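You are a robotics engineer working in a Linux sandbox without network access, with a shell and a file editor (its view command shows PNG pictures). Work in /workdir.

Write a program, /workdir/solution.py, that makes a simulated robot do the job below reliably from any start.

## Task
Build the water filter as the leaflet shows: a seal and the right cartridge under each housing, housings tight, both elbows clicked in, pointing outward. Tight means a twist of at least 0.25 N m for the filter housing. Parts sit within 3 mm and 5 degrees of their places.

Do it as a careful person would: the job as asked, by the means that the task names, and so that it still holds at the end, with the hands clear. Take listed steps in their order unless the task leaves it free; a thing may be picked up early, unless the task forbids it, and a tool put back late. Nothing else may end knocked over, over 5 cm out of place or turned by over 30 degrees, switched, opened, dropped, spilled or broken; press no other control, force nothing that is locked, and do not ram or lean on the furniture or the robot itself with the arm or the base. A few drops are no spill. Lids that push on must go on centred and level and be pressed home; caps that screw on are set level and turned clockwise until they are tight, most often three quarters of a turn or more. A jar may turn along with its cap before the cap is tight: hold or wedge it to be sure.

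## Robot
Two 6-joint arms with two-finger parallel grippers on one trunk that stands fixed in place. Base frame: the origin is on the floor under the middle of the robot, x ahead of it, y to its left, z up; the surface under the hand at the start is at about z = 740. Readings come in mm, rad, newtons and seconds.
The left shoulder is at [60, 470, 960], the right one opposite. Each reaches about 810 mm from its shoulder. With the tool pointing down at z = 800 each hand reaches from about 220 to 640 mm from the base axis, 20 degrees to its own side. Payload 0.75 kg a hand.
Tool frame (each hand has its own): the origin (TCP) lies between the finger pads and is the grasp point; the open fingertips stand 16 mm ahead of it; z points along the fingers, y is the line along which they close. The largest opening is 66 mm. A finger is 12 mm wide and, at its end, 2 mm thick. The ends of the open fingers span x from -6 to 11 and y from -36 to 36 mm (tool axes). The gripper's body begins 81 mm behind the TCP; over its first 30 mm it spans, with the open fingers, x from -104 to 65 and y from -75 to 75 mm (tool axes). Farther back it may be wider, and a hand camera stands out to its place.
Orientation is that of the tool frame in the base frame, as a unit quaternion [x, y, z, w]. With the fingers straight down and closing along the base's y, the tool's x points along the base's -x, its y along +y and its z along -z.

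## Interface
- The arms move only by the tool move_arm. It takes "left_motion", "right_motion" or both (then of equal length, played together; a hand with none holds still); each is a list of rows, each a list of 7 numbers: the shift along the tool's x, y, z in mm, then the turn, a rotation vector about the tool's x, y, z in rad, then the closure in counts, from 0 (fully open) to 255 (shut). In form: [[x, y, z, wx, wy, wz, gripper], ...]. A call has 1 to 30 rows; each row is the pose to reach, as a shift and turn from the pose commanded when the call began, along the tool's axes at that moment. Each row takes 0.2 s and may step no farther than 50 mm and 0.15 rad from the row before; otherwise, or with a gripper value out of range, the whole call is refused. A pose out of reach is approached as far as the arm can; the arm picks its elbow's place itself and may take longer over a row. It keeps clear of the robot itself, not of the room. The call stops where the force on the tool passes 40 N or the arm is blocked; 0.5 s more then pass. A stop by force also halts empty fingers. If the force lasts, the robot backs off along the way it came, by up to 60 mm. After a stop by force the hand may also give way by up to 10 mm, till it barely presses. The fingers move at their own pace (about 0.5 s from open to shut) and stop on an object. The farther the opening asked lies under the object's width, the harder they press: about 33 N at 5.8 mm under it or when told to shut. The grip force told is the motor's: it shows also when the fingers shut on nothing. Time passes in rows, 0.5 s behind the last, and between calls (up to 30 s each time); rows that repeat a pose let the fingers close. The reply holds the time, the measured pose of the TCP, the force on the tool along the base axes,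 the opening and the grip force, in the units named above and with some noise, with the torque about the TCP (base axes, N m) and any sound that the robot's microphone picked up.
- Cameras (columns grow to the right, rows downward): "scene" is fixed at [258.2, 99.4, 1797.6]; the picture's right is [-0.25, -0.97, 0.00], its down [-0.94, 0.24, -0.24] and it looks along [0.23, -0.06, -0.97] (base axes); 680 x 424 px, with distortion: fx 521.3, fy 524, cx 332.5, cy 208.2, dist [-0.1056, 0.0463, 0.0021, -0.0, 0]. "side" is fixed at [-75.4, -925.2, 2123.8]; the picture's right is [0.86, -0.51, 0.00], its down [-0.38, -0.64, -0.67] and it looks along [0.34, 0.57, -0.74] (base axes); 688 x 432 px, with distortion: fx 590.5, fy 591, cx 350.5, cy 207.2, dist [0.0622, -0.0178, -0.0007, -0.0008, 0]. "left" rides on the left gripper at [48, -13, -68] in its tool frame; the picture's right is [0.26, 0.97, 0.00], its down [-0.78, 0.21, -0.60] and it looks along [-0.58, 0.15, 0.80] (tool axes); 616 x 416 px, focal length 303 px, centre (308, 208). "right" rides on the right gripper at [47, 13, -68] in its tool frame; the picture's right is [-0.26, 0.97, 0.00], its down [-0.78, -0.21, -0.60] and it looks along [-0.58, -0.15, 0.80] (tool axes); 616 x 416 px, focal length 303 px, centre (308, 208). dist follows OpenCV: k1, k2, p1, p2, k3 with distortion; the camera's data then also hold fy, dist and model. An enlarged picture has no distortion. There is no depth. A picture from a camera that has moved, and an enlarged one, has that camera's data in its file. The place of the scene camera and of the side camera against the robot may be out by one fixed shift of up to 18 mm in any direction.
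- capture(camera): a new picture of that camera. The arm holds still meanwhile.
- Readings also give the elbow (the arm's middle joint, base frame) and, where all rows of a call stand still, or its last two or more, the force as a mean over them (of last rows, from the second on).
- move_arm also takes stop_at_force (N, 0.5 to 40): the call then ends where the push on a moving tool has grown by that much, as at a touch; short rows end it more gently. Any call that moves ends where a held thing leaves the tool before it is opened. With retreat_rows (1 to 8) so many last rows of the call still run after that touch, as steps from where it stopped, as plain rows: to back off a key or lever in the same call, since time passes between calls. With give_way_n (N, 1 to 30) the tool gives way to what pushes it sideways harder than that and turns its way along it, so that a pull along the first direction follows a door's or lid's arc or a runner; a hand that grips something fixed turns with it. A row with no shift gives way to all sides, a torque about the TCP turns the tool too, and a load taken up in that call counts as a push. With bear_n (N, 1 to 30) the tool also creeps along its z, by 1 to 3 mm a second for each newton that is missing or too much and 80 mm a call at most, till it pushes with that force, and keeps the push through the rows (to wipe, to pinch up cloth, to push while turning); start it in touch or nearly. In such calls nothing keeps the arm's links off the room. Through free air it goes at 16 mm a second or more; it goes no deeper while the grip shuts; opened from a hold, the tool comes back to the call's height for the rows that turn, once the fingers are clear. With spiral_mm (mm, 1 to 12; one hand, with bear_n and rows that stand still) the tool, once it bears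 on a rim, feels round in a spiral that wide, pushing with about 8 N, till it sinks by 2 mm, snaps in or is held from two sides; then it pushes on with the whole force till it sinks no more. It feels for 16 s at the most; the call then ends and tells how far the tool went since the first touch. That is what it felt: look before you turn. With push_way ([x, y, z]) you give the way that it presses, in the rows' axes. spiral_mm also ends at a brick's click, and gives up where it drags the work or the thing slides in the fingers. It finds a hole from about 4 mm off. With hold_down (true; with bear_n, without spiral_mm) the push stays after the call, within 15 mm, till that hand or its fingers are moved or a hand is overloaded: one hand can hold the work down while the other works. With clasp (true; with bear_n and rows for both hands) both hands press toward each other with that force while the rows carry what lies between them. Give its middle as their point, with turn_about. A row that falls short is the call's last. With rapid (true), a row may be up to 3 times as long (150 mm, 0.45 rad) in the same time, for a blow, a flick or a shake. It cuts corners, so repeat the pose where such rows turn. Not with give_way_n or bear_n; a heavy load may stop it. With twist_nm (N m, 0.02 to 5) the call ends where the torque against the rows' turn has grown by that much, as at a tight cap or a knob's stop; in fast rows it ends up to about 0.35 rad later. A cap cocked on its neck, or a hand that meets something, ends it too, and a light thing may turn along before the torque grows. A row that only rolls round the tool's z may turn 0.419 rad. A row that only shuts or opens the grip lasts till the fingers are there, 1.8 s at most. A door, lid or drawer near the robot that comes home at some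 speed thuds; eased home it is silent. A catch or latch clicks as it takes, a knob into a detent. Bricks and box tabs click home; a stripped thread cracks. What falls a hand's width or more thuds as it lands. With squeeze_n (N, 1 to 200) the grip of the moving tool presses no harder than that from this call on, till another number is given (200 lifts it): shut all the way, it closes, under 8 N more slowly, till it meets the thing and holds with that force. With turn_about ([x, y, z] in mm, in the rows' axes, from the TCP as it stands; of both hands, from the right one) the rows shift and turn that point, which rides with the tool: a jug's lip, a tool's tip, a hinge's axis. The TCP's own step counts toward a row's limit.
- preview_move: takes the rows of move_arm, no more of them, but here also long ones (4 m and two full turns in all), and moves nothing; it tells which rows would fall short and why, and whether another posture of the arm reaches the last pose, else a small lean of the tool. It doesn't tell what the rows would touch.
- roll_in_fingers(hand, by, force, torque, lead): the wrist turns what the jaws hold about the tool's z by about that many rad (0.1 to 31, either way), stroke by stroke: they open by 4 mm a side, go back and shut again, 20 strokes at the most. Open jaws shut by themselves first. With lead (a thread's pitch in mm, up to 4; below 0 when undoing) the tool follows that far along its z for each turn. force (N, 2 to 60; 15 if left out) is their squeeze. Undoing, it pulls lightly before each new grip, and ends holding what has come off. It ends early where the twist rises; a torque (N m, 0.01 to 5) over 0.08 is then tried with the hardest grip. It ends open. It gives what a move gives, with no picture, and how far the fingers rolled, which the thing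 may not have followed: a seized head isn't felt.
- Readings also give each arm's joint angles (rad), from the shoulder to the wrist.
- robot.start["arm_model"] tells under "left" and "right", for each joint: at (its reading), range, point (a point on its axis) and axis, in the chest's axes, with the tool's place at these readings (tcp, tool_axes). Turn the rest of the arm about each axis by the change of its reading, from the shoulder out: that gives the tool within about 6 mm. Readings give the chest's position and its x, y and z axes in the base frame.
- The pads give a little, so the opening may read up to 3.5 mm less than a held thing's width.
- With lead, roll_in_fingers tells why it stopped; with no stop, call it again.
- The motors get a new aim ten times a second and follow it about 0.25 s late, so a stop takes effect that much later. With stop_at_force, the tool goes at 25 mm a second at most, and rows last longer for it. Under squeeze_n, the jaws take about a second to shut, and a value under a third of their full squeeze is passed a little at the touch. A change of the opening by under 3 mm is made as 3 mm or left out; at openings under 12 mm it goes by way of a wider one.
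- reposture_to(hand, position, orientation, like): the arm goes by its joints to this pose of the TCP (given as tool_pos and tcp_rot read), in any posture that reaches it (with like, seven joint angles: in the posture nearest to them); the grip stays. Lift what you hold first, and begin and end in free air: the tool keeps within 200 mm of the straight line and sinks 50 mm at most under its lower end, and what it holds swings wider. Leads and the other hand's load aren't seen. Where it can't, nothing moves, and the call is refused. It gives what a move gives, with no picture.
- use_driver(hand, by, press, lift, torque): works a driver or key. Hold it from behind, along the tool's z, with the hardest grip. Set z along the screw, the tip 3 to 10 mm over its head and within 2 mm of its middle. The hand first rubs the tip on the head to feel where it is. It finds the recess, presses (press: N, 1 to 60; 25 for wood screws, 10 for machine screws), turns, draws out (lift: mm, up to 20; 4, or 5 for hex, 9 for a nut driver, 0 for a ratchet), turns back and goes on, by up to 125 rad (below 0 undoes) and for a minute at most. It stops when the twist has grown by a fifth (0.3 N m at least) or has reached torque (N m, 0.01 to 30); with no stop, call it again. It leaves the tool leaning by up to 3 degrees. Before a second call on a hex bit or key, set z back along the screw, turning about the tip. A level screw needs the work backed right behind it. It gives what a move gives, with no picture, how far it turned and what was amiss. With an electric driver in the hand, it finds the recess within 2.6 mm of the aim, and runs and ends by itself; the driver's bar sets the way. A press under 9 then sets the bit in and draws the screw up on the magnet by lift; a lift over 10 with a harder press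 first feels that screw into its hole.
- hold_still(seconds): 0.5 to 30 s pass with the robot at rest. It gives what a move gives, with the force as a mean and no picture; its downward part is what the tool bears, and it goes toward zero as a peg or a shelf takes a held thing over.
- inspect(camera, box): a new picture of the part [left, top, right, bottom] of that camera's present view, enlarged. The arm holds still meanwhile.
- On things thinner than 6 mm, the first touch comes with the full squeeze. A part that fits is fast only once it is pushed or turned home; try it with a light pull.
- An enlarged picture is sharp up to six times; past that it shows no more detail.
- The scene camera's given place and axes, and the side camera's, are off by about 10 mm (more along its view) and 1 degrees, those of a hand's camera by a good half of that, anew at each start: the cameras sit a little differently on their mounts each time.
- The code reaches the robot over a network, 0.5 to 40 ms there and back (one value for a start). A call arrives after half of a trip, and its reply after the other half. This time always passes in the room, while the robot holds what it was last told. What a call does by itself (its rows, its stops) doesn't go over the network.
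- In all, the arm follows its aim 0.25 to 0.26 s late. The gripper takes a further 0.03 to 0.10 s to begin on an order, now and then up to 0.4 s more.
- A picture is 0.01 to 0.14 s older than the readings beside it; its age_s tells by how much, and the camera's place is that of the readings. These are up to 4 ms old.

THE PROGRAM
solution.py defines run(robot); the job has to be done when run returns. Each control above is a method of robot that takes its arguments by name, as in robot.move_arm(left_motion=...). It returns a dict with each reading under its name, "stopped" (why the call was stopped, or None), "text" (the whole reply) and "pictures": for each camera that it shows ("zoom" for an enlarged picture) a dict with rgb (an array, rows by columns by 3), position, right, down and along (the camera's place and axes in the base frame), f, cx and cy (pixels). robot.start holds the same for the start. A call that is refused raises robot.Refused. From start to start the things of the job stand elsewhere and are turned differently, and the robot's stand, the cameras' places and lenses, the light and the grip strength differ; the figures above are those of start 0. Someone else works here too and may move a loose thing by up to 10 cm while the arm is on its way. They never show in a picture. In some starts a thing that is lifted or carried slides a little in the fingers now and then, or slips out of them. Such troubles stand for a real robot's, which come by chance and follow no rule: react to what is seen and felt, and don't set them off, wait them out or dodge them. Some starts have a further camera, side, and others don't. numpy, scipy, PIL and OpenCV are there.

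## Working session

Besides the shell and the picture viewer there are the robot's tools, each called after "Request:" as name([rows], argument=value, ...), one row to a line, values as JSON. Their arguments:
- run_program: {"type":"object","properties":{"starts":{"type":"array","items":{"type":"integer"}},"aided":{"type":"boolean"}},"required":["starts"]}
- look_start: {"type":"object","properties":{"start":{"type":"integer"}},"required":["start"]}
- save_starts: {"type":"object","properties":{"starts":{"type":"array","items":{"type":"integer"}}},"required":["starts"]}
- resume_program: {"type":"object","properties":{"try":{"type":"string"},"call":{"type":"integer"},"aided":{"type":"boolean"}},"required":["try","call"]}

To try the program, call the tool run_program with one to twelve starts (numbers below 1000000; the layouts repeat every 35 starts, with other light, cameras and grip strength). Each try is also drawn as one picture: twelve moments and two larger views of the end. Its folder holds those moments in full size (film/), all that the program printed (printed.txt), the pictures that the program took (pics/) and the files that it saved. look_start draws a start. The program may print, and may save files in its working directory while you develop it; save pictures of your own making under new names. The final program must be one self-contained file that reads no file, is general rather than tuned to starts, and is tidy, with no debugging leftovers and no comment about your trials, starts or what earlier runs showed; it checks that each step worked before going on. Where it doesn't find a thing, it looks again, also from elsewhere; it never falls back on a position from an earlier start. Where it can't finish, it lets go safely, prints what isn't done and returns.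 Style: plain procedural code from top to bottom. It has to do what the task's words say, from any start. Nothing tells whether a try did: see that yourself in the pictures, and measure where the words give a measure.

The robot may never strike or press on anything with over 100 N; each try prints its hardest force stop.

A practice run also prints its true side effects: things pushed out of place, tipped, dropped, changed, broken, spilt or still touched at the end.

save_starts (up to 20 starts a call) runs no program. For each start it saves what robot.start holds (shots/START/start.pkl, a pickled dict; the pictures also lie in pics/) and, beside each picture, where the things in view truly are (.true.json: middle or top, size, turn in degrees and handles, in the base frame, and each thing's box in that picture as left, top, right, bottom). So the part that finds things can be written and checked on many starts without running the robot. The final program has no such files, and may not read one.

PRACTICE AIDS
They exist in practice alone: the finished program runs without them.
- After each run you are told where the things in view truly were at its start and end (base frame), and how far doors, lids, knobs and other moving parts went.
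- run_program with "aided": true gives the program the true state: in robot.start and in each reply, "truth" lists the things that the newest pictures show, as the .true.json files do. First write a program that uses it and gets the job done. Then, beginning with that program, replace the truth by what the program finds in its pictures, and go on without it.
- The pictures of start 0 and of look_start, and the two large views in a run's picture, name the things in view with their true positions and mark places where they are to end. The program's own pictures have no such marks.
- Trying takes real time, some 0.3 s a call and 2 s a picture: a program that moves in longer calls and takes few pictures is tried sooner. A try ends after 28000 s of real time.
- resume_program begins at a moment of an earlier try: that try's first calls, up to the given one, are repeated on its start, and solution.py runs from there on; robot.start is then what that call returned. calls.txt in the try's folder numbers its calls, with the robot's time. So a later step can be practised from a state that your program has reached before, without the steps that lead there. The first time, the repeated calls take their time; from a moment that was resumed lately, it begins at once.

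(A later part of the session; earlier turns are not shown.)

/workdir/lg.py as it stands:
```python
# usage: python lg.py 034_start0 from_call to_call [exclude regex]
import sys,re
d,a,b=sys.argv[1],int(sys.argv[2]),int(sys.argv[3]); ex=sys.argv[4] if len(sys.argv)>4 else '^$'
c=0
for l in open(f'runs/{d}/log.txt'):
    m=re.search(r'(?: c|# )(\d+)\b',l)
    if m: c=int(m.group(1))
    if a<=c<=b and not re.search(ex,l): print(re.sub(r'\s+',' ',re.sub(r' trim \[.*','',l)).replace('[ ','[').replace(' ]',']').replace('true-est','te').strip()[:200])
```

Request:
run_program(starts=[9,23,33,37,60,15,18,19,22,28,32,34], aided=true)

```text
start 9: the program ran to its end; ended at 1650 s after 927 calls; force stops 0; side effects: none; picture: runs/037_start9/film.png
truly, at the start (base frame, mm): seal ring middle [564.0, -163.0, 760.0], turned -111.0 degrees; sediment cartridge middle [276.0, 469.0, 791.0], turned -34.0 degrees; seal ring middle [532.0, -247.0, 760.0], turned -111.0 degrees; carbon cartridge middle [436.0, 363.0, 791.0], turned -86.0 degrees; seal ring middle [607.0, -227.0, 760.0], turned -111.0 degrees; softener cartridge middle [350.0, 350.0, 791.0], turned -41.0 degrees; filter housing middle [623.0, 253.0, 769.0], turned -59.0 degrees; filter housing middle [592.0, 402.0, 769.0], turned -105.0 degrees; filter housing middle [583.0, 538.0, 811.0], turned -81.0 degrees; red elbow middle [487.0, -348.0, 753.0], turned -142.0 degrees; blue elbow middle [624.0, -336.0, 751.0], turned -145.0 degrees; parts board middle [567.0, -247.0, 750.0], turned -111.0 degrees
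truly, at the end (base frame, mm): seal ring middle [479.0, 185.0, 782.0], turned -39.0 degrees; sediment cartridge middle [479.0, 186.0, 843.0], turned -70.0 degrees; seal ring middle [480.0, 100.0, 782.0], turned -53.0 degrees; carbon cartridge middle [480.0, 99.0, 843.0], turned -117.0 degrees; seal ring middle [480.0, 15.0, 782.0], turned -62.0 degrees; softener cartridge middle [480.0, 14.0, 843.0], turned -112.0 degrees; filter housing middle [480.0, 15.0, 855.0], turned 162.0 degrees; filter housing middle [480.0, 100.0, 855.0], turned 166.0 degrees; filter housing middle [480.0, 185.0, 855.0], turned -125.0 degrees; red elbow middle [480.0, 256.0, 789.0], turned -91.0 degrees; blue elbow middle [480.0, -56.0, 789.0], turned -88.0 degrees
The filter is built.

start 23: the program ran to its end; ended at 1617 s after 913 calls; force stops 0; side effects: none; picture: runs/037_start23/film.png
truly, at the start (base frame, mm): seal ring middle [529.0, -227.0, 760.0], turned -67.0 degrees; sediment cartridge middle [456.0, 461.0, 791.0], turned 68.0 degrees; seal ring middle [564.0, -310.0, 760.0], turned -67.0 degrees; carbon cartridge middle [439.0, 192.0, 791.0], turned -161.0 degrees; seal ring middle [605.0, -244.0, 760.0], turned -67.0 degrees; softener cartridge middle [422.0, 282.0, 791.0], turned -58.0 degrees; filter housing middle [655.0, 172.0, 769.0], turned 99.0 degrees; filter housing middle [633.0, 307.0, 811.0], turned -101.0 degrees; filter housing middle [625.0, 448.0, 811.0], turned -106.0 degrees; red elbow middle [740.0, -443.0, 749.0], turned -162.0 degrees; blue elbow middle [705.0, -358.0, 755.0], turned 18.0 degrees
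truly, at the end (base frame, mm): seal ring middle [531.0, 135.0, 782.0], turned 15.0 degrees; sediment cartridge middle [528.0, 135.0, 843.0], turned 34.0 degrees; seal ring middle [531.0, -34.0, 782.0], turned -6.0 degrees; carbon cartridge middle [529.0, 50.0, 843.0], turned -141.0 degrees; seal ring middle [530.0, 50.0, 782.0], turned -87.0 degrees; softener cartridge middle [530.0, -36.0, 843.0], turned -11.0 degrees; filter housing middle [530.0, 50.0, 855.0], turned -154.0 degrees; filter housing middle [530.0, -35.0, 855.0], turned -170.0 degrees; filter housing middle [530.0, 135.0, 855.0], turned -166.0 degrees; red elbow middle [530.0, 206.0, 789.0], turned -93.0 degrees; blue elbow middle [530.0, -106.0, 789.0], turned -90.0 degrees
The filter is built.

start 33: the program ran to its end; ended at 1537 s after 890 calls; force stops 0; side effects: none; picture: runs/037_start33/film.png
truly, at the start (base frame, mm): seal ring middle [584.0, -270.0, 760.0], turned -62.0 degrees; sediment cartridge middle [440.0, 379.0, 791.0], turned -114.0 degrees; seal ring middle [626.0, -350.0, 760.0], turned -62.0 degrees; carbon cartridge middle [344.0, 50.0, 791.0], turned 157.0 degrees; seal ring middle [661.0, -281.0, 760.0], turned -62.0 degrees; softener cartridge middle [310.0, 218.0, 791.0], turned 25.0 degrees; filter housing middle [571.0, 170.0, 769.0], turned -78.0 degrees; filter housing middle [595.0, 295.0, 811.0], turned -90.0 degrees; filter housing middle [626.0, 391.0, 769.0], turned -148.0 degrees; red elbow middle [725.0, -418.0, 751.0], turned 32.0 degrees; blue elbow middle [541.0, -525.0, 749.0], turned 81.0 degrees; parts board middle [649.0, -323.0, 750.0], turned -62.0 degrees; leaflet middle [757.0, 71.0, 873.0], turned -85.0 degrees
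truly, at the end (base frame, mm): seal ring middle [480.0, 85.0, 782.0], turned -59.0 degrees; sediment cartridge middle [480.0, 84.0, 843.0], turned -142.0 degrees; seal ring middle [480.0, -85.0, 782.0], turned -40.0 degrees; carbon cartridge middle [479.0, 1.0, 843.0], turned 138.0 degrees; seal ring middle [480.0, 0.0, 782.0], turned -41.0 degrees; softener cartridge middle [480.0, -87.0, 843.0], turned 92.0 degrees; filter housing middle [480.0, -85.0, 855.0], turned 148.0 degrees; filter housing middle [480.0, 0.0, 855.0], turned -102.0 degrees; filter housing middle [480.0, 85.0, 855.0], turned 77.0 degrees; red elbow middle [480.0, 156.0, 789.0], turned -90.0 degrees; blue elbow middle [480.0, -156.0, 789.0], turned -89.0 degrees
The filter is built.

start 37: the program ran to its end; ended at 1518 s after 837 calls; force stops 0; side effects: none; picture: runs/037_start37/film.png
truly, at the start (base frame, mm): seal ring middle [518.0, -154.0, 760.0], turned -95.0 degrees; sediment cartridge middle [414.0, 430.0, 791.0], turned -160.0 degrees; seal ring middle [510.0, -244.0, 760.0], turned -95.0 degrees; carbon cartridge middle [447.0, 352.0, 791.0], turned 170.0 degrees; seal ring middle [577.0, -204.0, 760.0], turned -95.0 degrees; softener cartridge middle [540.0, 444.0, 791.0], turned -165.0 degrees; filter housing middle [587.0, 123.0, 769.0], turned -67.0 degrees; filter housing middle [620.0, 388.0, 811.0], turned -95.0 degrees; filter housing middle [689.0, 385.0, 769.0], turned -65.0 degrees; red elbow middle [383.0, -290.0, 749.0], turned 143.0 degrees; blue elbow middle [518.0, -392.0, 749.0], turned -69.0 degrees; parts board middle [544.0, -234.0, 750.0], turned -95.0 degrees
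truly, at the end (base frame, mm): seal ring middle [480.0, 184.0, 782.0], turned -59.0 degrees; sediment cartridge middle [481.0, 185.0, 843.0], turned 173.0 degrees; seal ring middle [480.0, 15.0, 782.0], turned -23.0 degrees; carbon cartridge middle [480.0, 99.0, 843.0], turned 146.0 degrees; seal ring middle [480.0, 100.0, 782.0], turned -23.0 degrees; softener cartridge middle [480.0, 14.0, 843.0], turned 173.0 degrees; filter housing middle [480.0, 15.0, 855.0], turned -93.0 degrees; filter housing middle [480.0, 100.0, 855.0], turned -134.0 degrees; filter housing middle [480.0, 185.0, 855.0], turned 33.0 degrees; red elbow middle [480.0, 256.0, 789.0], turned -91.0 degrees; blue elbow middle [480.0, -56.0, 789.0], turned -89.0 degrees
The filter is built.

start 60: the program ran to its end; ended at 1677 s after 952 calls; force stops 0; side effects: none; picture: runs/037_start60/film.png
truly, at the start (base frame, mm): seal ring middle [542.0, -386.0, 760.0], turned -89.0 degrees; sediment cartridge middle [513.0, 263.0, 791.0], turned -118.0 degrees; seal ring middle [544.0, -476.0, 760.0], turned -89.0 degrees; carbon cartridge middle [287.0, 54.0, 791.0], turned 16.0 degrees; seal ring middle [606.0, -430.0, 760.0], turned -89.0 degrees; softener cartridge middle [424.0, 245.0, 791.0], turned -25.0 degrees; filter housing middle [615.0, -112.0, 769.0], turned 98.0 degrees; filter housing middle [655.0, 124.0, 811.0], turned -66.0 degrees; filter housing middle [639.0, 294.0, 811.0], turned -111.0 degrees; red elbow middle [398.0, -532.0, 749.0], turned 136.0 degrees; blue elbow middle [395.0, -391.0, 749.0], turned -75.0 degrees; parts board middle [577.0, -462.0, 750.0], turned -89.0 degrees
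truly, at the end (base frame, mm): seal ring middle [479.0, -15.0, 782.0], turned -11.0 degrees; sediment cartridge middle [480.0, -16.0, 843.0], turned -122.0 degrees; seal ring middle [480.0, -186.0, 782.0], turned -49.0 degrees; carbon cartridge middle [479.0, -100.0, 843.0], turned -25.0 degrees; seal ring middle [481.0, -100.0, 782.0], turned -40.0 degrees; softener cartridge middle [479.0, -184.0, 843.0], turned -69.0 degrees; filter housing middle [480.0, -185.0, 855.0], turned 79.0 degrees; filter housing middle [480.0, -100.0, 855.0], turned -139.0 degrees; filter housing middle [480.0, -15.0, 855.0], turned -144.0 degrees; red elbow middle [480.0, 56.0, 789.0], turned -90.0 degrees; blue elbow middle [480.0, -256.0, 789.0], turned -90.0 degrees
The filter is built.

start 15: the program ran to its end; ended at 1738 s after 979 calls; force stops 0; side effects: none; picture: runs/037_start15/film.png
truly, at the start (base frame, mm): seal ring middle [556.0, -168.0, 760.0], turned -95.0 degrees; sediment cartridge middle [462.0, 472.0, 791.0], turned -162.0 degrees; seal ring middle [549.0, -258.0, 760.0], turned -95.0 degrees; carbon cartridge middle [491.0, 353.0, 791.0], turned -116.0 degrees; seal ring middle [615.0, -218.0, 760.0], turned -95.0 degrees; softener cartridge middle [364.0, 407.0, 791.0], turned -176.0 degrees; filter housing middle [624.0, 204.0, 769.0], turned 98.0 degrees; filter housing middle [652.0, 356.0, 769.0], turned 50.0 degrees; filter housing middle [547.0, 521.0, 811.0], turned -78.0 degrees; red elbow middle [420.0, -261.0, 749.0], turned 10.0 degrees; blue elbow middle [566.0, -371.0, 752.0], turned 111.0 degrees; parts board middle [583.0, -247.0, 750.0], turned -95.0 degrees
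truly, at the end (base frame, mm): seal ring middle [480.0, 185.0, 782.0], turned 39.0 degrees; sediment cartridge middle [480.0, 184.0, 843.0], turned 165.0 degrees; seal ring middle [480.0, 15.0, 782.0], turned -72.0 degrees; carbon cartridge middle [480.0, 100.0, 843.0], turned -143.0 degrees; seal ring middle [480.0, 100.0, 782.0], turned -15.0 degrees; softener cartridge middle [481.0, 15.0, 843.0], turned -161.0 degrees; filter housing middle [480.0, 15.0, 855.0], turned -159.0 degrees; filter housing middle [480.0, 185.0, 855.0], turned 22.0 degrees; filter housing middle [480.0, 100.0, 855.0], turned -134.0 degrees; red elbow middle [480.0, 256.0, 789.0], turned -90.0 degrees; blue elbow middle [480.0, -56.0, 789.0], turned -91.0 degrees
The filter is built.

start 18: the program ran to its end; ended at 1479 s after 817 calls; force stops 0; side effects: none; picture: runs/037_start18/film.png
truly, at the start (base frame, mm): seal ring middle [523.0, -246.0, 760.0], turned -97.0 degrees; sediment cartridge middle [489.0, 525.0, 791.0], turned -30.0 degrees; seal ring middle [511.0, -335.0, 760.0], turned -97.0 degrees; carbon cartridge middle [324.0, 311.0, 791.0], turned -52.0 degrees; seal ring middle [580.0, -298.0, 760.0], turned -97.0 degrees; softener cartridge middle [487.0, 298.0, 791.0], turned -92.0 degrees; filter housing middle [602.0, 125.0, 769.0], turned -39.0 degrees; filter housing middle [574.0, 353.0, 811.0], turned -71.0 degrees; filter housing middle [582.0, 441.0, 811.0], turned -91.0 degrees; red elbow middle [534.0, -399.0, 757.0], turned -175.0 degrees; blue elbow middle [667.0, -326.0, 749.0], turned -41.0 degrees; parts board middle [546.0, -326.0, 750.0], turned -97.0 degrees
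truly, at the end (base frame, mm): seal ring middle [480.0, 134.0, 782.0], turned -1.0 degrees; sediment cartridge middle [480.0, 134.0, 843.0], turned -77.0 degrees; seal ring middle [480.0, -35.0, 782.0], turned -72.0 degrees; carbon cartridge middle [480.0, 49.0, 843.0], turned -28.0 degrees; seal ring middle [481.0, 50.0, 782.0], turned -22.0 degrees; softener cartridge middle [480.0, -36.0, 843.0], turned -147.0 degrees; filter housing middle [480.0, -35.0, 855.0], turned 160.0 degrees; filter housing middle [480.0, 50.0, 855.0], turned -121.0 degrees; filter housing middle [480.0, 135.0, 855.0], turned -140.0 degrees; red elbow middle [480.0, 206.0, 789.0], turned -90.0 degrees; blue elbow middle [480.0, -106.0, 789.0], turned -90.0 degrees
The filter is built.

start 19: the program ran to its end; ended at 1632 s after 924 calls; force stops 0; side effects: none; picture: runs/037_start19/film.png
truly, at the start (base frame, mm): seal ring middle [463.0, -156.0, 760.0], turned -85.0 degrees; sediment cartridge middle [508.0, 509.0, 791.0], turned 51.0 degrees; seal ring middle [471.0, -246.0, 760.0], turned -85.0 degrees; carbon cartridge middle [374.0, 270.0, 791.0], turned -57.0 degrees; seal ring middle [530.0, -195.0, 760.0], turned -85.0 degrees; softener cartridge middle [406.0, 471.0, 791.0], turned 139.0 degrees; filter housing middle [602.0, 185.0, 769.0], turned -72.0 degrees; filter housing middle [655.0, 391.0, 811.0], turned -93.0 degrees; filter housing middle [672.0, 475.0, 769.0], turned 33.0 degrees; red elbow middle [697.0, -428.0, 749.0], turned 133.0 degrees; blue elbow middle [557.0, -347.0, 753.0], turned -19.0 degrees; parts board middle [503.0, -230.0, 750.0], turned -85.0 degrees
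truly, at the end (base frame, mm): seal ring middle [480.0, 184.0, 782.0], turned 6.0 degrees; sediment cartridge middle [481.0, 186.0, 843.0], turned 17.0 degrees; seal ring middle [480.0, 15.0, 782.0], turned -40.0 degrees; carbon cartridge middle [480.0, 99.0, 843.0], turned -59.0 degrees; seal ring middle [480.0, 100.0, 782.0], turned -34.0 degrees; softener cartridge middle [480.0, 14.0, 843.0], turned 134.0 degrees; filter housing middle [480.0, 15.0, 855.0], turned -178.0 degrees; filter housing middle [480.0, 100.0, 855.0], turned -141.0 degrees; filter housing middle [480.0, 185.0, 855.0], turned 78.0 degrees; red elbow middle [480.0, 256.0, 789.0], turned -90.0 degrees; blue elbow middle [480.0, -56.0, 789.0], turned -88.0 degrees
The filter is built.

start 22: the program ran to its end; ended at 1538 s after 878 calls; force stops 0; side effects: none; picture: runs/037_start22/film.png
truly, at the start (base frame, mm): seal ring middle [496.0, -269.0, 760.0], turned -98.0 degrees; sediment cartridge middle [434.0, 419.0, 791.0], turned -167.0 degrees; seal ring middle [483.0, -358.0, 760.0], turned -98.0 degrees; carbon cartridge middle [396.0, 166.0, 791.0], turned -81.0 degrees; seal ring middle [552.0, -322.0, 760.0], turned -98.0 degrees; softener cartridge middle [409.0, 265.0, 791.0], turned 68.0 degrees; filter housing middle [568.0, 83.0, 769.0], turned -82.0 degrees; filter housing middle [611.0, 258.0, 769.0], turned 136.0 degrees; filter housing middle [623.0, 382.0, 769.0], turned 178.0 degrees; red elbow middle [435.0, -428.0, 752.0], turned -139.0 degrees; blue elbow middle [657.0, -441.0, 749.0], turned 61.0 degrees; parts board middle [518.0, -350.0, 750.0], turned -98.0 degrees
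truly, at the end (base frame, mm): seal ring middle [480.0, 85.0, 782.0], turned -8.0 degrees; sediment cartridge middle [480.0, 84.0, 843.0], turned 158.0 degrees; seal ring middle [480.0, -86.0, 782.0], turned -94.0 degrees; carbon cartridge middle [480.0, -2.0, 843.0], turned -57.0 degrees; seal ring middle [480.0, 0.0, 782.0], turned -34.0 degrees; softener cartridge middle [481.0, -86.0, 843.0], turned 118.0 degrees; filter housing middle [480.0, -85.0, 855.0], turned 13.0 degrees; filter housing middle [480.0, 0.0, 855.0], turned -176.0 degrees; filter housing middle [480.0, 85.0, 855.0], turned 175.0 degrees; red elbow middle [480.0, 156.0, 789.0], turned -88.0 degrees; blue elbow middle [480.0, -156.0, 789.0], turned -90.0 degrees
The filter is built.

start 28: the program ran to its end; ended at 1525 s after 830 calls; force stops 0; side effects: none; picture: runs/037_start28/film.png
truly, at the start (base frame, mm): seal ring middle [487.0, -206.0, 760.0], turned -104.0 degrees; sediment cartridge middle [513.0, 339.0, 791.0], turned -173.0 degrees; seal ring middle [465.0, -294.0, 760.0], turned -104.0 degrees; carbon cartridge middle [588.0, 258.0, 791.0], turned -71.0 degrees; seal ring middle [537.0, -265.0, 760.0], turned -104.0 degrees; softener cartridge middle [442.0, 338.0, 791.0], turned -108.0 degrees; filter housing middle [679.0, 194.0, 769.0], turned -69.0 degrees; filter housing middle [616.0, 338.0, 811.0], turned -85.0 degrees; filter housing middle [692.0, 453.0, 769.0], turned -121.0 degrees; red elbow middle [568.0, -461.0, 749.0], turned 9.0 degrees; blue elbow middle [774.0, -402.0, 749.0], turned -77.0 degrees; parts board middle [501.0, -289.0, 750.0], turned -104.0 degrees
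truly, at the end (base frame, mm): seal ring middle [530.0, 135.0, 782.0], turned 29.0 degrees; sediment cartridge middle [530.0, 134.0, 843.0], turned 166.0 degrees; seal ring middle [530.0, -35.0, 782.0], turned -27.0 degrees; carbon cartridge middle [530.0, 49.0, 843.0], turned -107.0 degrees; seal ring middle [530.0, 50.0, 782.0], turned -9.0 degrees; softener cartridge middle [531.0, -36.0, 843.0], turned 162.0 degrees; filter housing middle [530.0, -35.0, 855.0], turned 168.0 degrees; filter housing middle [530.0, 50.0, 855.0], turned -117.0 degrees; filter housing middle [530.0, 135.0, 855.0], turned 77.0 degrees; red elbow middle [530.0, 206.0, 789.0], turned -90.0 degrees; blue elbow middle [774.0, -402.0, 749.0], turned -77.0 degrees
Not done: blue elbow at the outlet

start 32: the program ran to its end; ended at 1480 s after 865 calls; force stops 0; side effects: none; picture: runs/037_start32/film.png
truly, at the start (base frame, mm): seal ring middle [535.0, -360.0, 760.0], turned -90.0 degrees; sediment cartridge middle [560.0, 279.0, 791.0], turned 93.0 degrees; seal ring middle [535.0, -450.0, 760.0], turned -90.0 degrees; carbon cartridge middle [486.0, 216.0, 791.0], turned 115.0 degrees; seal ring middle [598.0, -405.0, 760.0], turned -90.0 degrees; softener cartridge middle [487.0, 291.0, 791.0], turned 81.0 degrees; filter housing middle [626.0, 145.0, 769.0], turned -33.0 degrees; filter housing middle [656.0, 275.0, 811.0], turned -86.0 degrees; filter housing middle [667.0, 416.0, 769.0], turned 177.0 degrees; red elbow middle [584.0, -549.0, 756.0], turned -49.0 degrees; blue elbow middle [719.0, -427.0, 749.0], turned -100.0 degrees; parts board middle [568.0, -437.0, 750.0], turned -90.0 degrees
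truly, at the end (base frame, mm): seal ring middle [530.0, 35.0, 782.0], turned 1.0 degrees; sediment cartridge middle [529.0, 34.0, 843.0], turned 70.0 degrees; seal ring middle [530.0, -135.0, 782.0], turned -34.0 degrees; carbon cartridge middle [530.0, -51.0, 843.0], turned 40.0 degrees; seal ring middle [530.0, -50.0, 782.0], turned -29.0 degrees; softener cartridge middle [530.0, -135.0, 843.0], turned 105.0 degrees; filter housing middle [530.0, -135.0, 855.0], turned 165.0 degrees; filter housing middle [530.0, -50.0, 855.0], turned 165.0 degrees; filter housing middle [530.0, 35.0, 855.0], turned 156.0 degrees; red elbow middle [530.0, 106.0, 789.0], turned -90.0 degrees; blue elbow middle [530.0, -206.0, 789.0], turned -91.0 degrees
The filter is built.

start 34: the program ran to its end; ended at 1468 s after 859 calls; force stops 0; side effects: none; picture: runs/037_start34/film.png
truly, at the start (base frame, mm): seal ring middle [595.0, -295.0, 760.0], turned -87.0 degrees; sediment cartridge middle [397.0, 390.0, 791.0], turned -140.0 degrees; seal ring middle [600.0, -384.0, 760.0], turned -87.0 degrees; carbon cartridge middle [353.0, 179.0, 791.0], turned 108.0 degrees; seal ring middle [661.0, -336.0, 760.0], turned -87.0 degrees; softener cartridge middle [522.0, 342.0, 791.0], turned -84.0 degrees; filter housing middle [633.0, 151.0, 769.0], turned -79.0 degrees; filter housing middle [573.0, 236.0, 769.0], turned -109.0 degrees; filter housing middle [642.0, 461.0, 769.0], turned -168.0 degrees; red elbow middle [450.0, -299.0, 749.0], turned -157.0 degrees; blue elbow middle [672.0, -494.0, 750.0], turned -31.0 degrees; parts board middle [632.0, -370.0, 750.0], turned -87.0 degrees
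truly, at the end (base frame, mm): seal ring middle [530.0, 85.0, 782.0], turned -4.0 degrees; sediment cartridge middle [530.0, 85.0, 843.0], turned -124.0 degrees; seal ring middle [530.0, -85.0, 782.0], turned -39.0 degrees; carbon cartridge middle [529.0, -1.0, 843.0], turned 143.0 degrees; seal ring middle [530.0, 0.0, 782.0], turned -28.0 degrees; softener cartridge middle [531.0, -86.0, 843.0], turned -35.0 degrees; filter housing middle [530.0, -85.0, 855.0], turned 109.0 degrees; filter housing middle [530.0, 0.0, 855.0], turned 162.0 degrees; filter housing middle [530.0, 85.0, 855.0], turned 172.0 degrees; red elbow middle [530.0, 156.0, 789.0], turned -89.0 degrees; blue elbow middle [530.0, -156.0, 789.0], turned -90.0 degrees
The filter is built.
```

```bash
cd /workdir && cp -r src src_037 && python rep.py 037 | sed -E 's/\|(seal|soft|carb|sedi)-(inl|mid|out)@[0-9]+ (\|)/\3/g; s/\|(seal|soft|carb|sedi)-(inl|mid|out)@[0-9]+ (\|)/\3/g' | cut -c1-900
```

```text
037_start9 |seal-inl@44 via |seal-inl2@72 |seal-mid@102 fit7:0.39 LOWER115 fit8:0.43 LOWER118 fit9:0.44 LOWER121 fit10:0.36 |sedi-inl@241 |hous-out@280 n0.75 |hous-mid@375 n1.09 |hous-inl@465 n0.71 |redE-inl@561 study565 via |redE-inl2@599 LOWER632 LOWER654 LOWER676 [722 (left hand): arm was blocked ] CLICK_IN725 FASTEN725 GONE red elbow [458. 253. 800.] MISSING:red elbow |redE-inl3@731 study735! |redE-inl4@742 |blueE-out@795 study799 via |blueE-out2@832 |END c927 t1650 real 2308 waited 1949 cpu 112
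037_start15 |seal-inl@44 via |seal-inl2@72 |seal-mid@101 LOWER120 |sedi-inl@244 |hous-out@281 n0.74 |hous-mid@381 via fit30:0.32 study387 PICK387 |hous-mid2@392 via |hous-mid3@421 [433 (left hand): held thing left tool ] TRAVELFAIL SET_DOWN433 put_aside436 |hous-mid4@441 n0.82 |hous-inl@529 n0.73 |redE-inl@628 via fit45:0.00 fit46:0.12 study634! PICK634 |redE-inl2@640 study644 via |redE-inl3@678 |blueE-out@783 study787 via |blueE-out2@815 LOWER851 |END c979 t1738 real 2370 waited 2014 cpu 130
037_start18 |seal-mid@71 LOWER90 |sedi-inl@210 |hous-out@250 via |hous-out2@278 n0.87 |hous-mid@376 n0.65 n0.64 |hous-inl@482 n0.84 |redE-inl@578 study582 via |redE-inl2@610 |blueE-out@718 |END c817 t1479 real 2045 waited 1712 cpu 94
037_start19 |seal-inl@42 via |seal-inl2@72 |carb-mid@194 |hous-out@265 via |hous-out2@293 LOWER319 LOWER334 LOWER346 n0.71 |hous-mid@430 n0.77 |hous-inl@522 via fit42:0.25 study528 PICK528 |hous-inl2@533 via fit44:0.35 study539 PICK539 |hous-inl3@544 via |hous-inl4@573 n0.73 |redE-inl@669 via |redE-inl2@697 |blueE-out@811 study815 |END c924 t1632 real 2176 waited 1862 cpu 101
037_start22 |soft-out@123 |hous-out@233 via fit23:0.08 study262 |hous-out2@266 fit25:0.08 fit26:0.27 study273! PICK273 |hous-out3@277 n0.88 |hous-mid@367 n0.39 n0.86 |hous-inl@475 LOWER503 n0.87 |redE-inl@586 study590 via |redE-inl2@619 |blueE-out@726 via |blueE-out2@755 LOWER788 |END c878 t1538 real 2127 waited 1765 cpu 109
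037_start23 |seal-inl@45 via |seal-inl2@71 fit4:0.28 study88! PICK88 |seal-inl3@91 |seal-mid@118 study124 PICK124 |seal-mid2@127 LOWER146 |sedi-inl@263 |hous-out@300 NOPLAN n0.81 |hous-mid@405 via |hous-mid2@431 n0.75 |hous-inl@534 LOWER551 n0.82 |redE-inl@631 via |redE-inl2@662 |blueE-out@765 study769 via |blueE-out2@798 |END c913 t1617 real 2141 waited 1809 cpu 97
037_start28 |seal-inl@42 via |seal-inl2@70 |carb-mid@194 |sedi-inl@230 LOWER257 |hous-out@282 via |hous-out2@310 n0.75 |hous-mid@407 n0.93 |hous-inl@509 n0.82 |redE-inl@605 via |redE-inl2@634 |blueE-out@746 PICK748 GONE blue elbow [ 785. -389. 749.] |blueE-out2@753 PICK755 GONE blue elbow [ 786. -389. 749.] |blueE-out3@760 PICK762 GONE blue elbow [ 786. -389. 749.] |blueE-out4@767 PICK769 GONE blue elbow [ 785. -389. 749.] |blueE-out5@774 PICK776 GONE blue elbow [ 786. -389. 749.] |blueE-out6@781 PICK783 GONE blue elbow [ 786. -389. 749.] |blueE-out7@788 PICK790 GONE blue elbow [ 785. -389. 749.] |blueE-out8@795 PICK797 GONE blue elbow [ 785. -389. 749.] |blueE-out9@802 PICK804 GONE blue elbow [ 785. -389. 749.] |blueE-out10@809 PICK811 GONE blue elbow [ 785. -389. 749.] |blueE-out11@816 PICK818 GONE blue elbow [ 786. -389. 749.] |blueE-out12@823 PICK825 GONE blue elbow [ 785. -389. 749.
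037_start32 |soft-out@138 |hous-out@257 via |hous-out2@287 [326 right hand out of reach, approached as far as arm can: row 3 (row 3: a] n0.82 |hous-mid@381 n1.03 |hous-inl@499 n0.73 |redE-inl@599 study603 via |redE-inl2@640 |blueE-out@752 |END c865 t1480 real 2077 waited 1747 cpu 97
037_start33 |soft-out@129 |carb-mid@164 LOWER186 LOWER204 LOWER216 |sedi-inl@243 fit24:0.51 |hous-out@282 via |hous-out2@310 n0.73 |hous-mid@399 n0.86 |hous-inl@499 n0.48 n0.80 |redE-inl@605 study609 via |redE-inl2@644 |blueE-out@757 via |blueE-out2@786 |END c890 t1537 real 2161 waited 1804 cpu 101
037_start34 |soft-out@130 |hous-out@239 via fit23:0.36 study267 |hous-out2@272 n0.87 |hous-mid@370 n0.87 |hous-inl@480 n0.85 |redE-inl@573 via |redE-inl2@601 |blueE-out@718 study722 via |blueE-out2@751 |END c859 t1468 real 2011 waited 1676 cpu 98
037_start37 |seal-inl@43 via |seal-inl2@71 |carb-mid@198 |hous-out@269 via |hous-out2@297 n0.85 |hous-mid@390 n0.73 |hous-inl@481 n0.70 n0.71 |redE-inl@585 via |redE-inl2@615 |blueE-out@723 |END c837 t1518 real 2121 waited 1772 cpu 93
037_start60 |soft-out@131 via |soft-out2@159 |carb-mid@194 LOWER217 |sedi-inl@243 LOWER261 LOWER271 |hous-out@298 via fit28:0.15 fit29:0.40 study304! PICK304 |hous-out2@309 via fit31:0.47 study337 |hous-out3@342 n0.74 |hous-mid@433 n0.72 |hous-inl@533 n0.84 |redE-inl@655 via |redE-inl2@684 LOWER717 |blueE-out@801 via |blueE-out2@830 LOWER856 LOWER878 |END c952 t1677 real 2281 waited 1928 cpu 112
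```

```bash
cd /workdir && python lg.py 037_start28 746 756 | cut -c1-200; echo; python lg.py 037_start9 599 760 'look_out|set_down|shut|^ ?pick' | cut -c1-150
```

```text
ATTEMPT blue elbow at the outlet try 1 c746 t1328 real 1834 waited 1513
plan c746 blue elbow [772. -390. 748.] lean 88 right tilt 40 w 34 roll True cost 16.6 to [533. -92. 788.] final True
fit54 c748 look_at share 0.85 n 117 moved [13.5 1.1 0.5] [0.8 -1. 2.4] lean 91.2 hd -73.9 | te [-18.1 -11. -0.3] tilt 90 yaw -77.0
pick c748 False
GONE blue elbow [785. -389. 749.]
search2 c753 [('blue elbow', ([772.0, -390.0, 748.0], 0.68))]
ATTEMPT blue elbow at the outlet try 2 c753 t1340 real 1854 waited 1525
plan c753 blue elbow [772. -390. 748.] lean 88 right tilt 40 w 34 roll True cost 20.9 to [533. -92. 788.] final True
fit55 c755 look_at share 0.88 n 122 moved [14.3 1. 0.5] [0.7 -1.1 2.6] lean 91.3 hd -73.7 | te [-19.1 -10.7 -0.3] tilt 90 yaw -77.0
pick c755 False
GONE blue elbow [786. -389. 749.]

ATTEMPT red elbow at the inlet try 2 c599 t1163 real 1712 waited 1390
plan c599 red elbow [300. -89. 749.] lean 90 left tilt 60 w 34 roll False cost 4.5 to [470. 253. 788.] final True
fit45 c601 look_at share 0.99 n 141 moved [-0.5 1.4 -0.1] [-0.7 0.2 0.3] lean 90.7 hd -0.3 | te [6.3 -4.6 0.3] tilt 90 yaw 179.0
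glide c608 short -1.4 [0.3 1. 1. -0.1 -0.2 -0.2] F [-5.1 9.6 4.4]
fit46 c616 look_at_load share 0.97 n 98 moved [-0.5 -1. -0.2] [-1.3 1.3 0.1] lean 2.1 hd 146.1 | te [9.6 -4.3 -0.9] tilt 1 yaw -35.0
glide c623 short 4.4 [-0.8 -0.1 -4.4 -0. 0.6 -0.] F [-9.9 1.2 3.5] STALL clear 60.0
fit47 c624 look_at_load share 0.96 n 94 moved [-0.1 -0.4 -0.2] [-0.2 0.2 0.1] lean 0.4 hd 146.2 | te [10.4 -4.9 -0.5] tilt 2 yaw -35.0
glide c628 short -0.6 [0.4 0.1 0.6 0.1 0.3 -0.1] F [-1.7 0. 2.1]
glide c632 short 10.5 [-1.3 0.2 -10.5 0.7 0.6 -0.] F [-6.9 1.2 10.3] STALL clear 53.0
lower c632 False
fit48 c636 look_at_load share 0.96 n 95 moved [0.3 0.3 -0.] [0. -0. 0.1] lean 0.4 hd 146.2 | te [9.7 -4.7 -0.6] tilt 2 yaw -35.0
glide c645 short -0.5 [0.1 -0.1 0.5 -0. -0.1 -0.1] F [-5.6 0.1 1.6]
fit49 c646 look_at_load share 0.94 n 95 moved [0.2 0.2 -0.1] [0.3 -0.2 0.1] lean 0.4 hd 146.4 | te [10.1 -4.6 -0.7] tilt 2 yaw -35.0
glide c650 short -1.1 [-0.2 -0.4 1.1 -0. -0. -0.2] F [3.8 -1.3 1.3]
glide c654 short 10.4 [-2. 0.9 -10.4 0.6 0.8 -0.1] F [-6.6 1.3 10.6] STALL clear 52.6
lower c654 False
fit50 c658 look_at_load share 0.97 n 97 moved [0. -0.1 0.3] [-0.4 0.4 0.1] lean 0.3 hd 146.3 | te [9.2 -4.4 -0.1] tilt 2 yaw -35.0
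glide c665 short 0.2 [-0. -0.2 -0.2 0.1 0. -0.1] F [-10.3 0.9 2.7]
fit51 c666 look_at_load share 0.96 n 95 moved [0.3 0.2 -0.3] [0.2 -0.2 0.1] lean 0.2 hd 146.6 | te [10. -4.7 -0.3] tilt 2 yaw -35.0
glide c672 short -3.0 [0.4 0.3 3. -0. 0.1 -0.] F [4.8 -0.9 0.1]
glide c676 short 9.3 [-1.3 0.1 -9.3 0.2 0.6 0.1] F [-1.4 1. 7.6] STALL clear 52.4
lower c676 False
fit52 c680 look_at_load share 0.97 n 96 moved [0.3 0.5 -0.2] [-0.3 0.3 0.1] lean 0.4 hd 146.4 | te [9.2 -5.7 0.1] tilt 2 yaw -36.0
glide c690 short -0.7 [-0.8 -0.3 0.7 -0.2 0.1 0.1] F [3.9 0. 1.2]
fit53 c691 look_at_load share 0.92 n 92 moved [-0. -0.1 0.1] [0.3 -0.2 0.1] lean 0.6 hd 146.4 | te [9.4 -5.5 0.3] tilt 2 yaw -36.0
glide c694 short 0.9 [0.2 0.5 -0.9 0.1 0. 0.1] F [-8. 0.5 3.4]
glide c699 short -0.1 [0.2 0.5 0.1 -0.1 -0.2 -0.3] F [-6.8 2.1 4.5]
lower c699 True
plan_swivel err -56.1 ('left', 50, 18, True, -56)
fit54 c707 fit_at_seat share 0.81 n 101 moved [-0.5 1.1 -2.] [-0.9 -0.1 -3.6] lean 0.9 hd 156.9 | te [10.6 -5.7 0.7] tilt 0 yaw -23.0
glide c718 short 0.8 [0.9 -0.3 -0.1 -0.3 0. 0.1] F [-6.4 1.8 4.7]
is_loose c720 True 6.7 [5.1, -3.0, -8.4]
# 722 stopped in row 16 (left hand): the arm was blocked []
click_in c725 False
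fasten c725 False
GONE red elbow [458. 253. 800.]
search2 c731 [('red elbow', None)]
ATTEMPT red elbow at the inlet try 3 c731 t1358 real 1966 waited 1634
fit55 c735 anyhow share 0.84 n 214 at [466.6 254. 796.6] par 39 lean 10.3 hd 142.6 | te [11.2 -3.6 -0.9] tilt 0 yaw -36.0
study c735 red elbow False [465. 252. 789.]
fit56 c737 fit_at_seat share 0.88 n 108 moved [0.7 -0.4 0.2] [-2.6 -1.3 4.2] lean 2.9 hd 144.7 | te [9.1 -5. -1.4] tilt 0 yaw -36.0
ATTEMPT red elbow at the inlet try 4 c742 t1380 real 1995 waited 1655
plan_swivel err -54.2 ('left', 50, 18, True, -54)
fit57 c744 fit_at_seat share 0.79 n 99 moved [-0.5 0.3 -1.8] [-0.5 -0.2 3.6] lean 0.5 hd 144.1 | te [10.4 -5.9 0.4] tilt 0 yaw -36.0
glide c751 short 0.5 [0.2 -1.2 0.2 0. -0.3 -0.2] F [-3.6 3.2 5.3]
is_loose c753 True 6.5 [3.5, -0.9, -6.1]
plan_swivel err -0.1 ('left', 40, 18, True, 0)
```

```bash
cd /workdir && wc -l src/*.py && cat build.sh full.py
```

```text
  129 src/10_geom.py
  212 src/20_arm.py
  272 src/30_vision.py
   35 src/35_pictures.py
  206 src/40_things.py
  175 src/50_room.py
  132 src/60_calibration.py
   93 src/65_survey.py
  189 src/70_grasps.py
  305 src/80_handling.py
   94 src/85_housings.py
  116 src/88_elbows.py
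  139 src/90_main.py
 2097 total
cat src/*.py > solution.py; python -m py_compile solution.py && awk 'length>120{print FILENAME":"FNR": "length}' src/*.py; wc -l solution.py
import sys; sys.path.insert(0,'/workdir')
import hooks
hooks.install()
def run(robot): hooks.main(robot)
```

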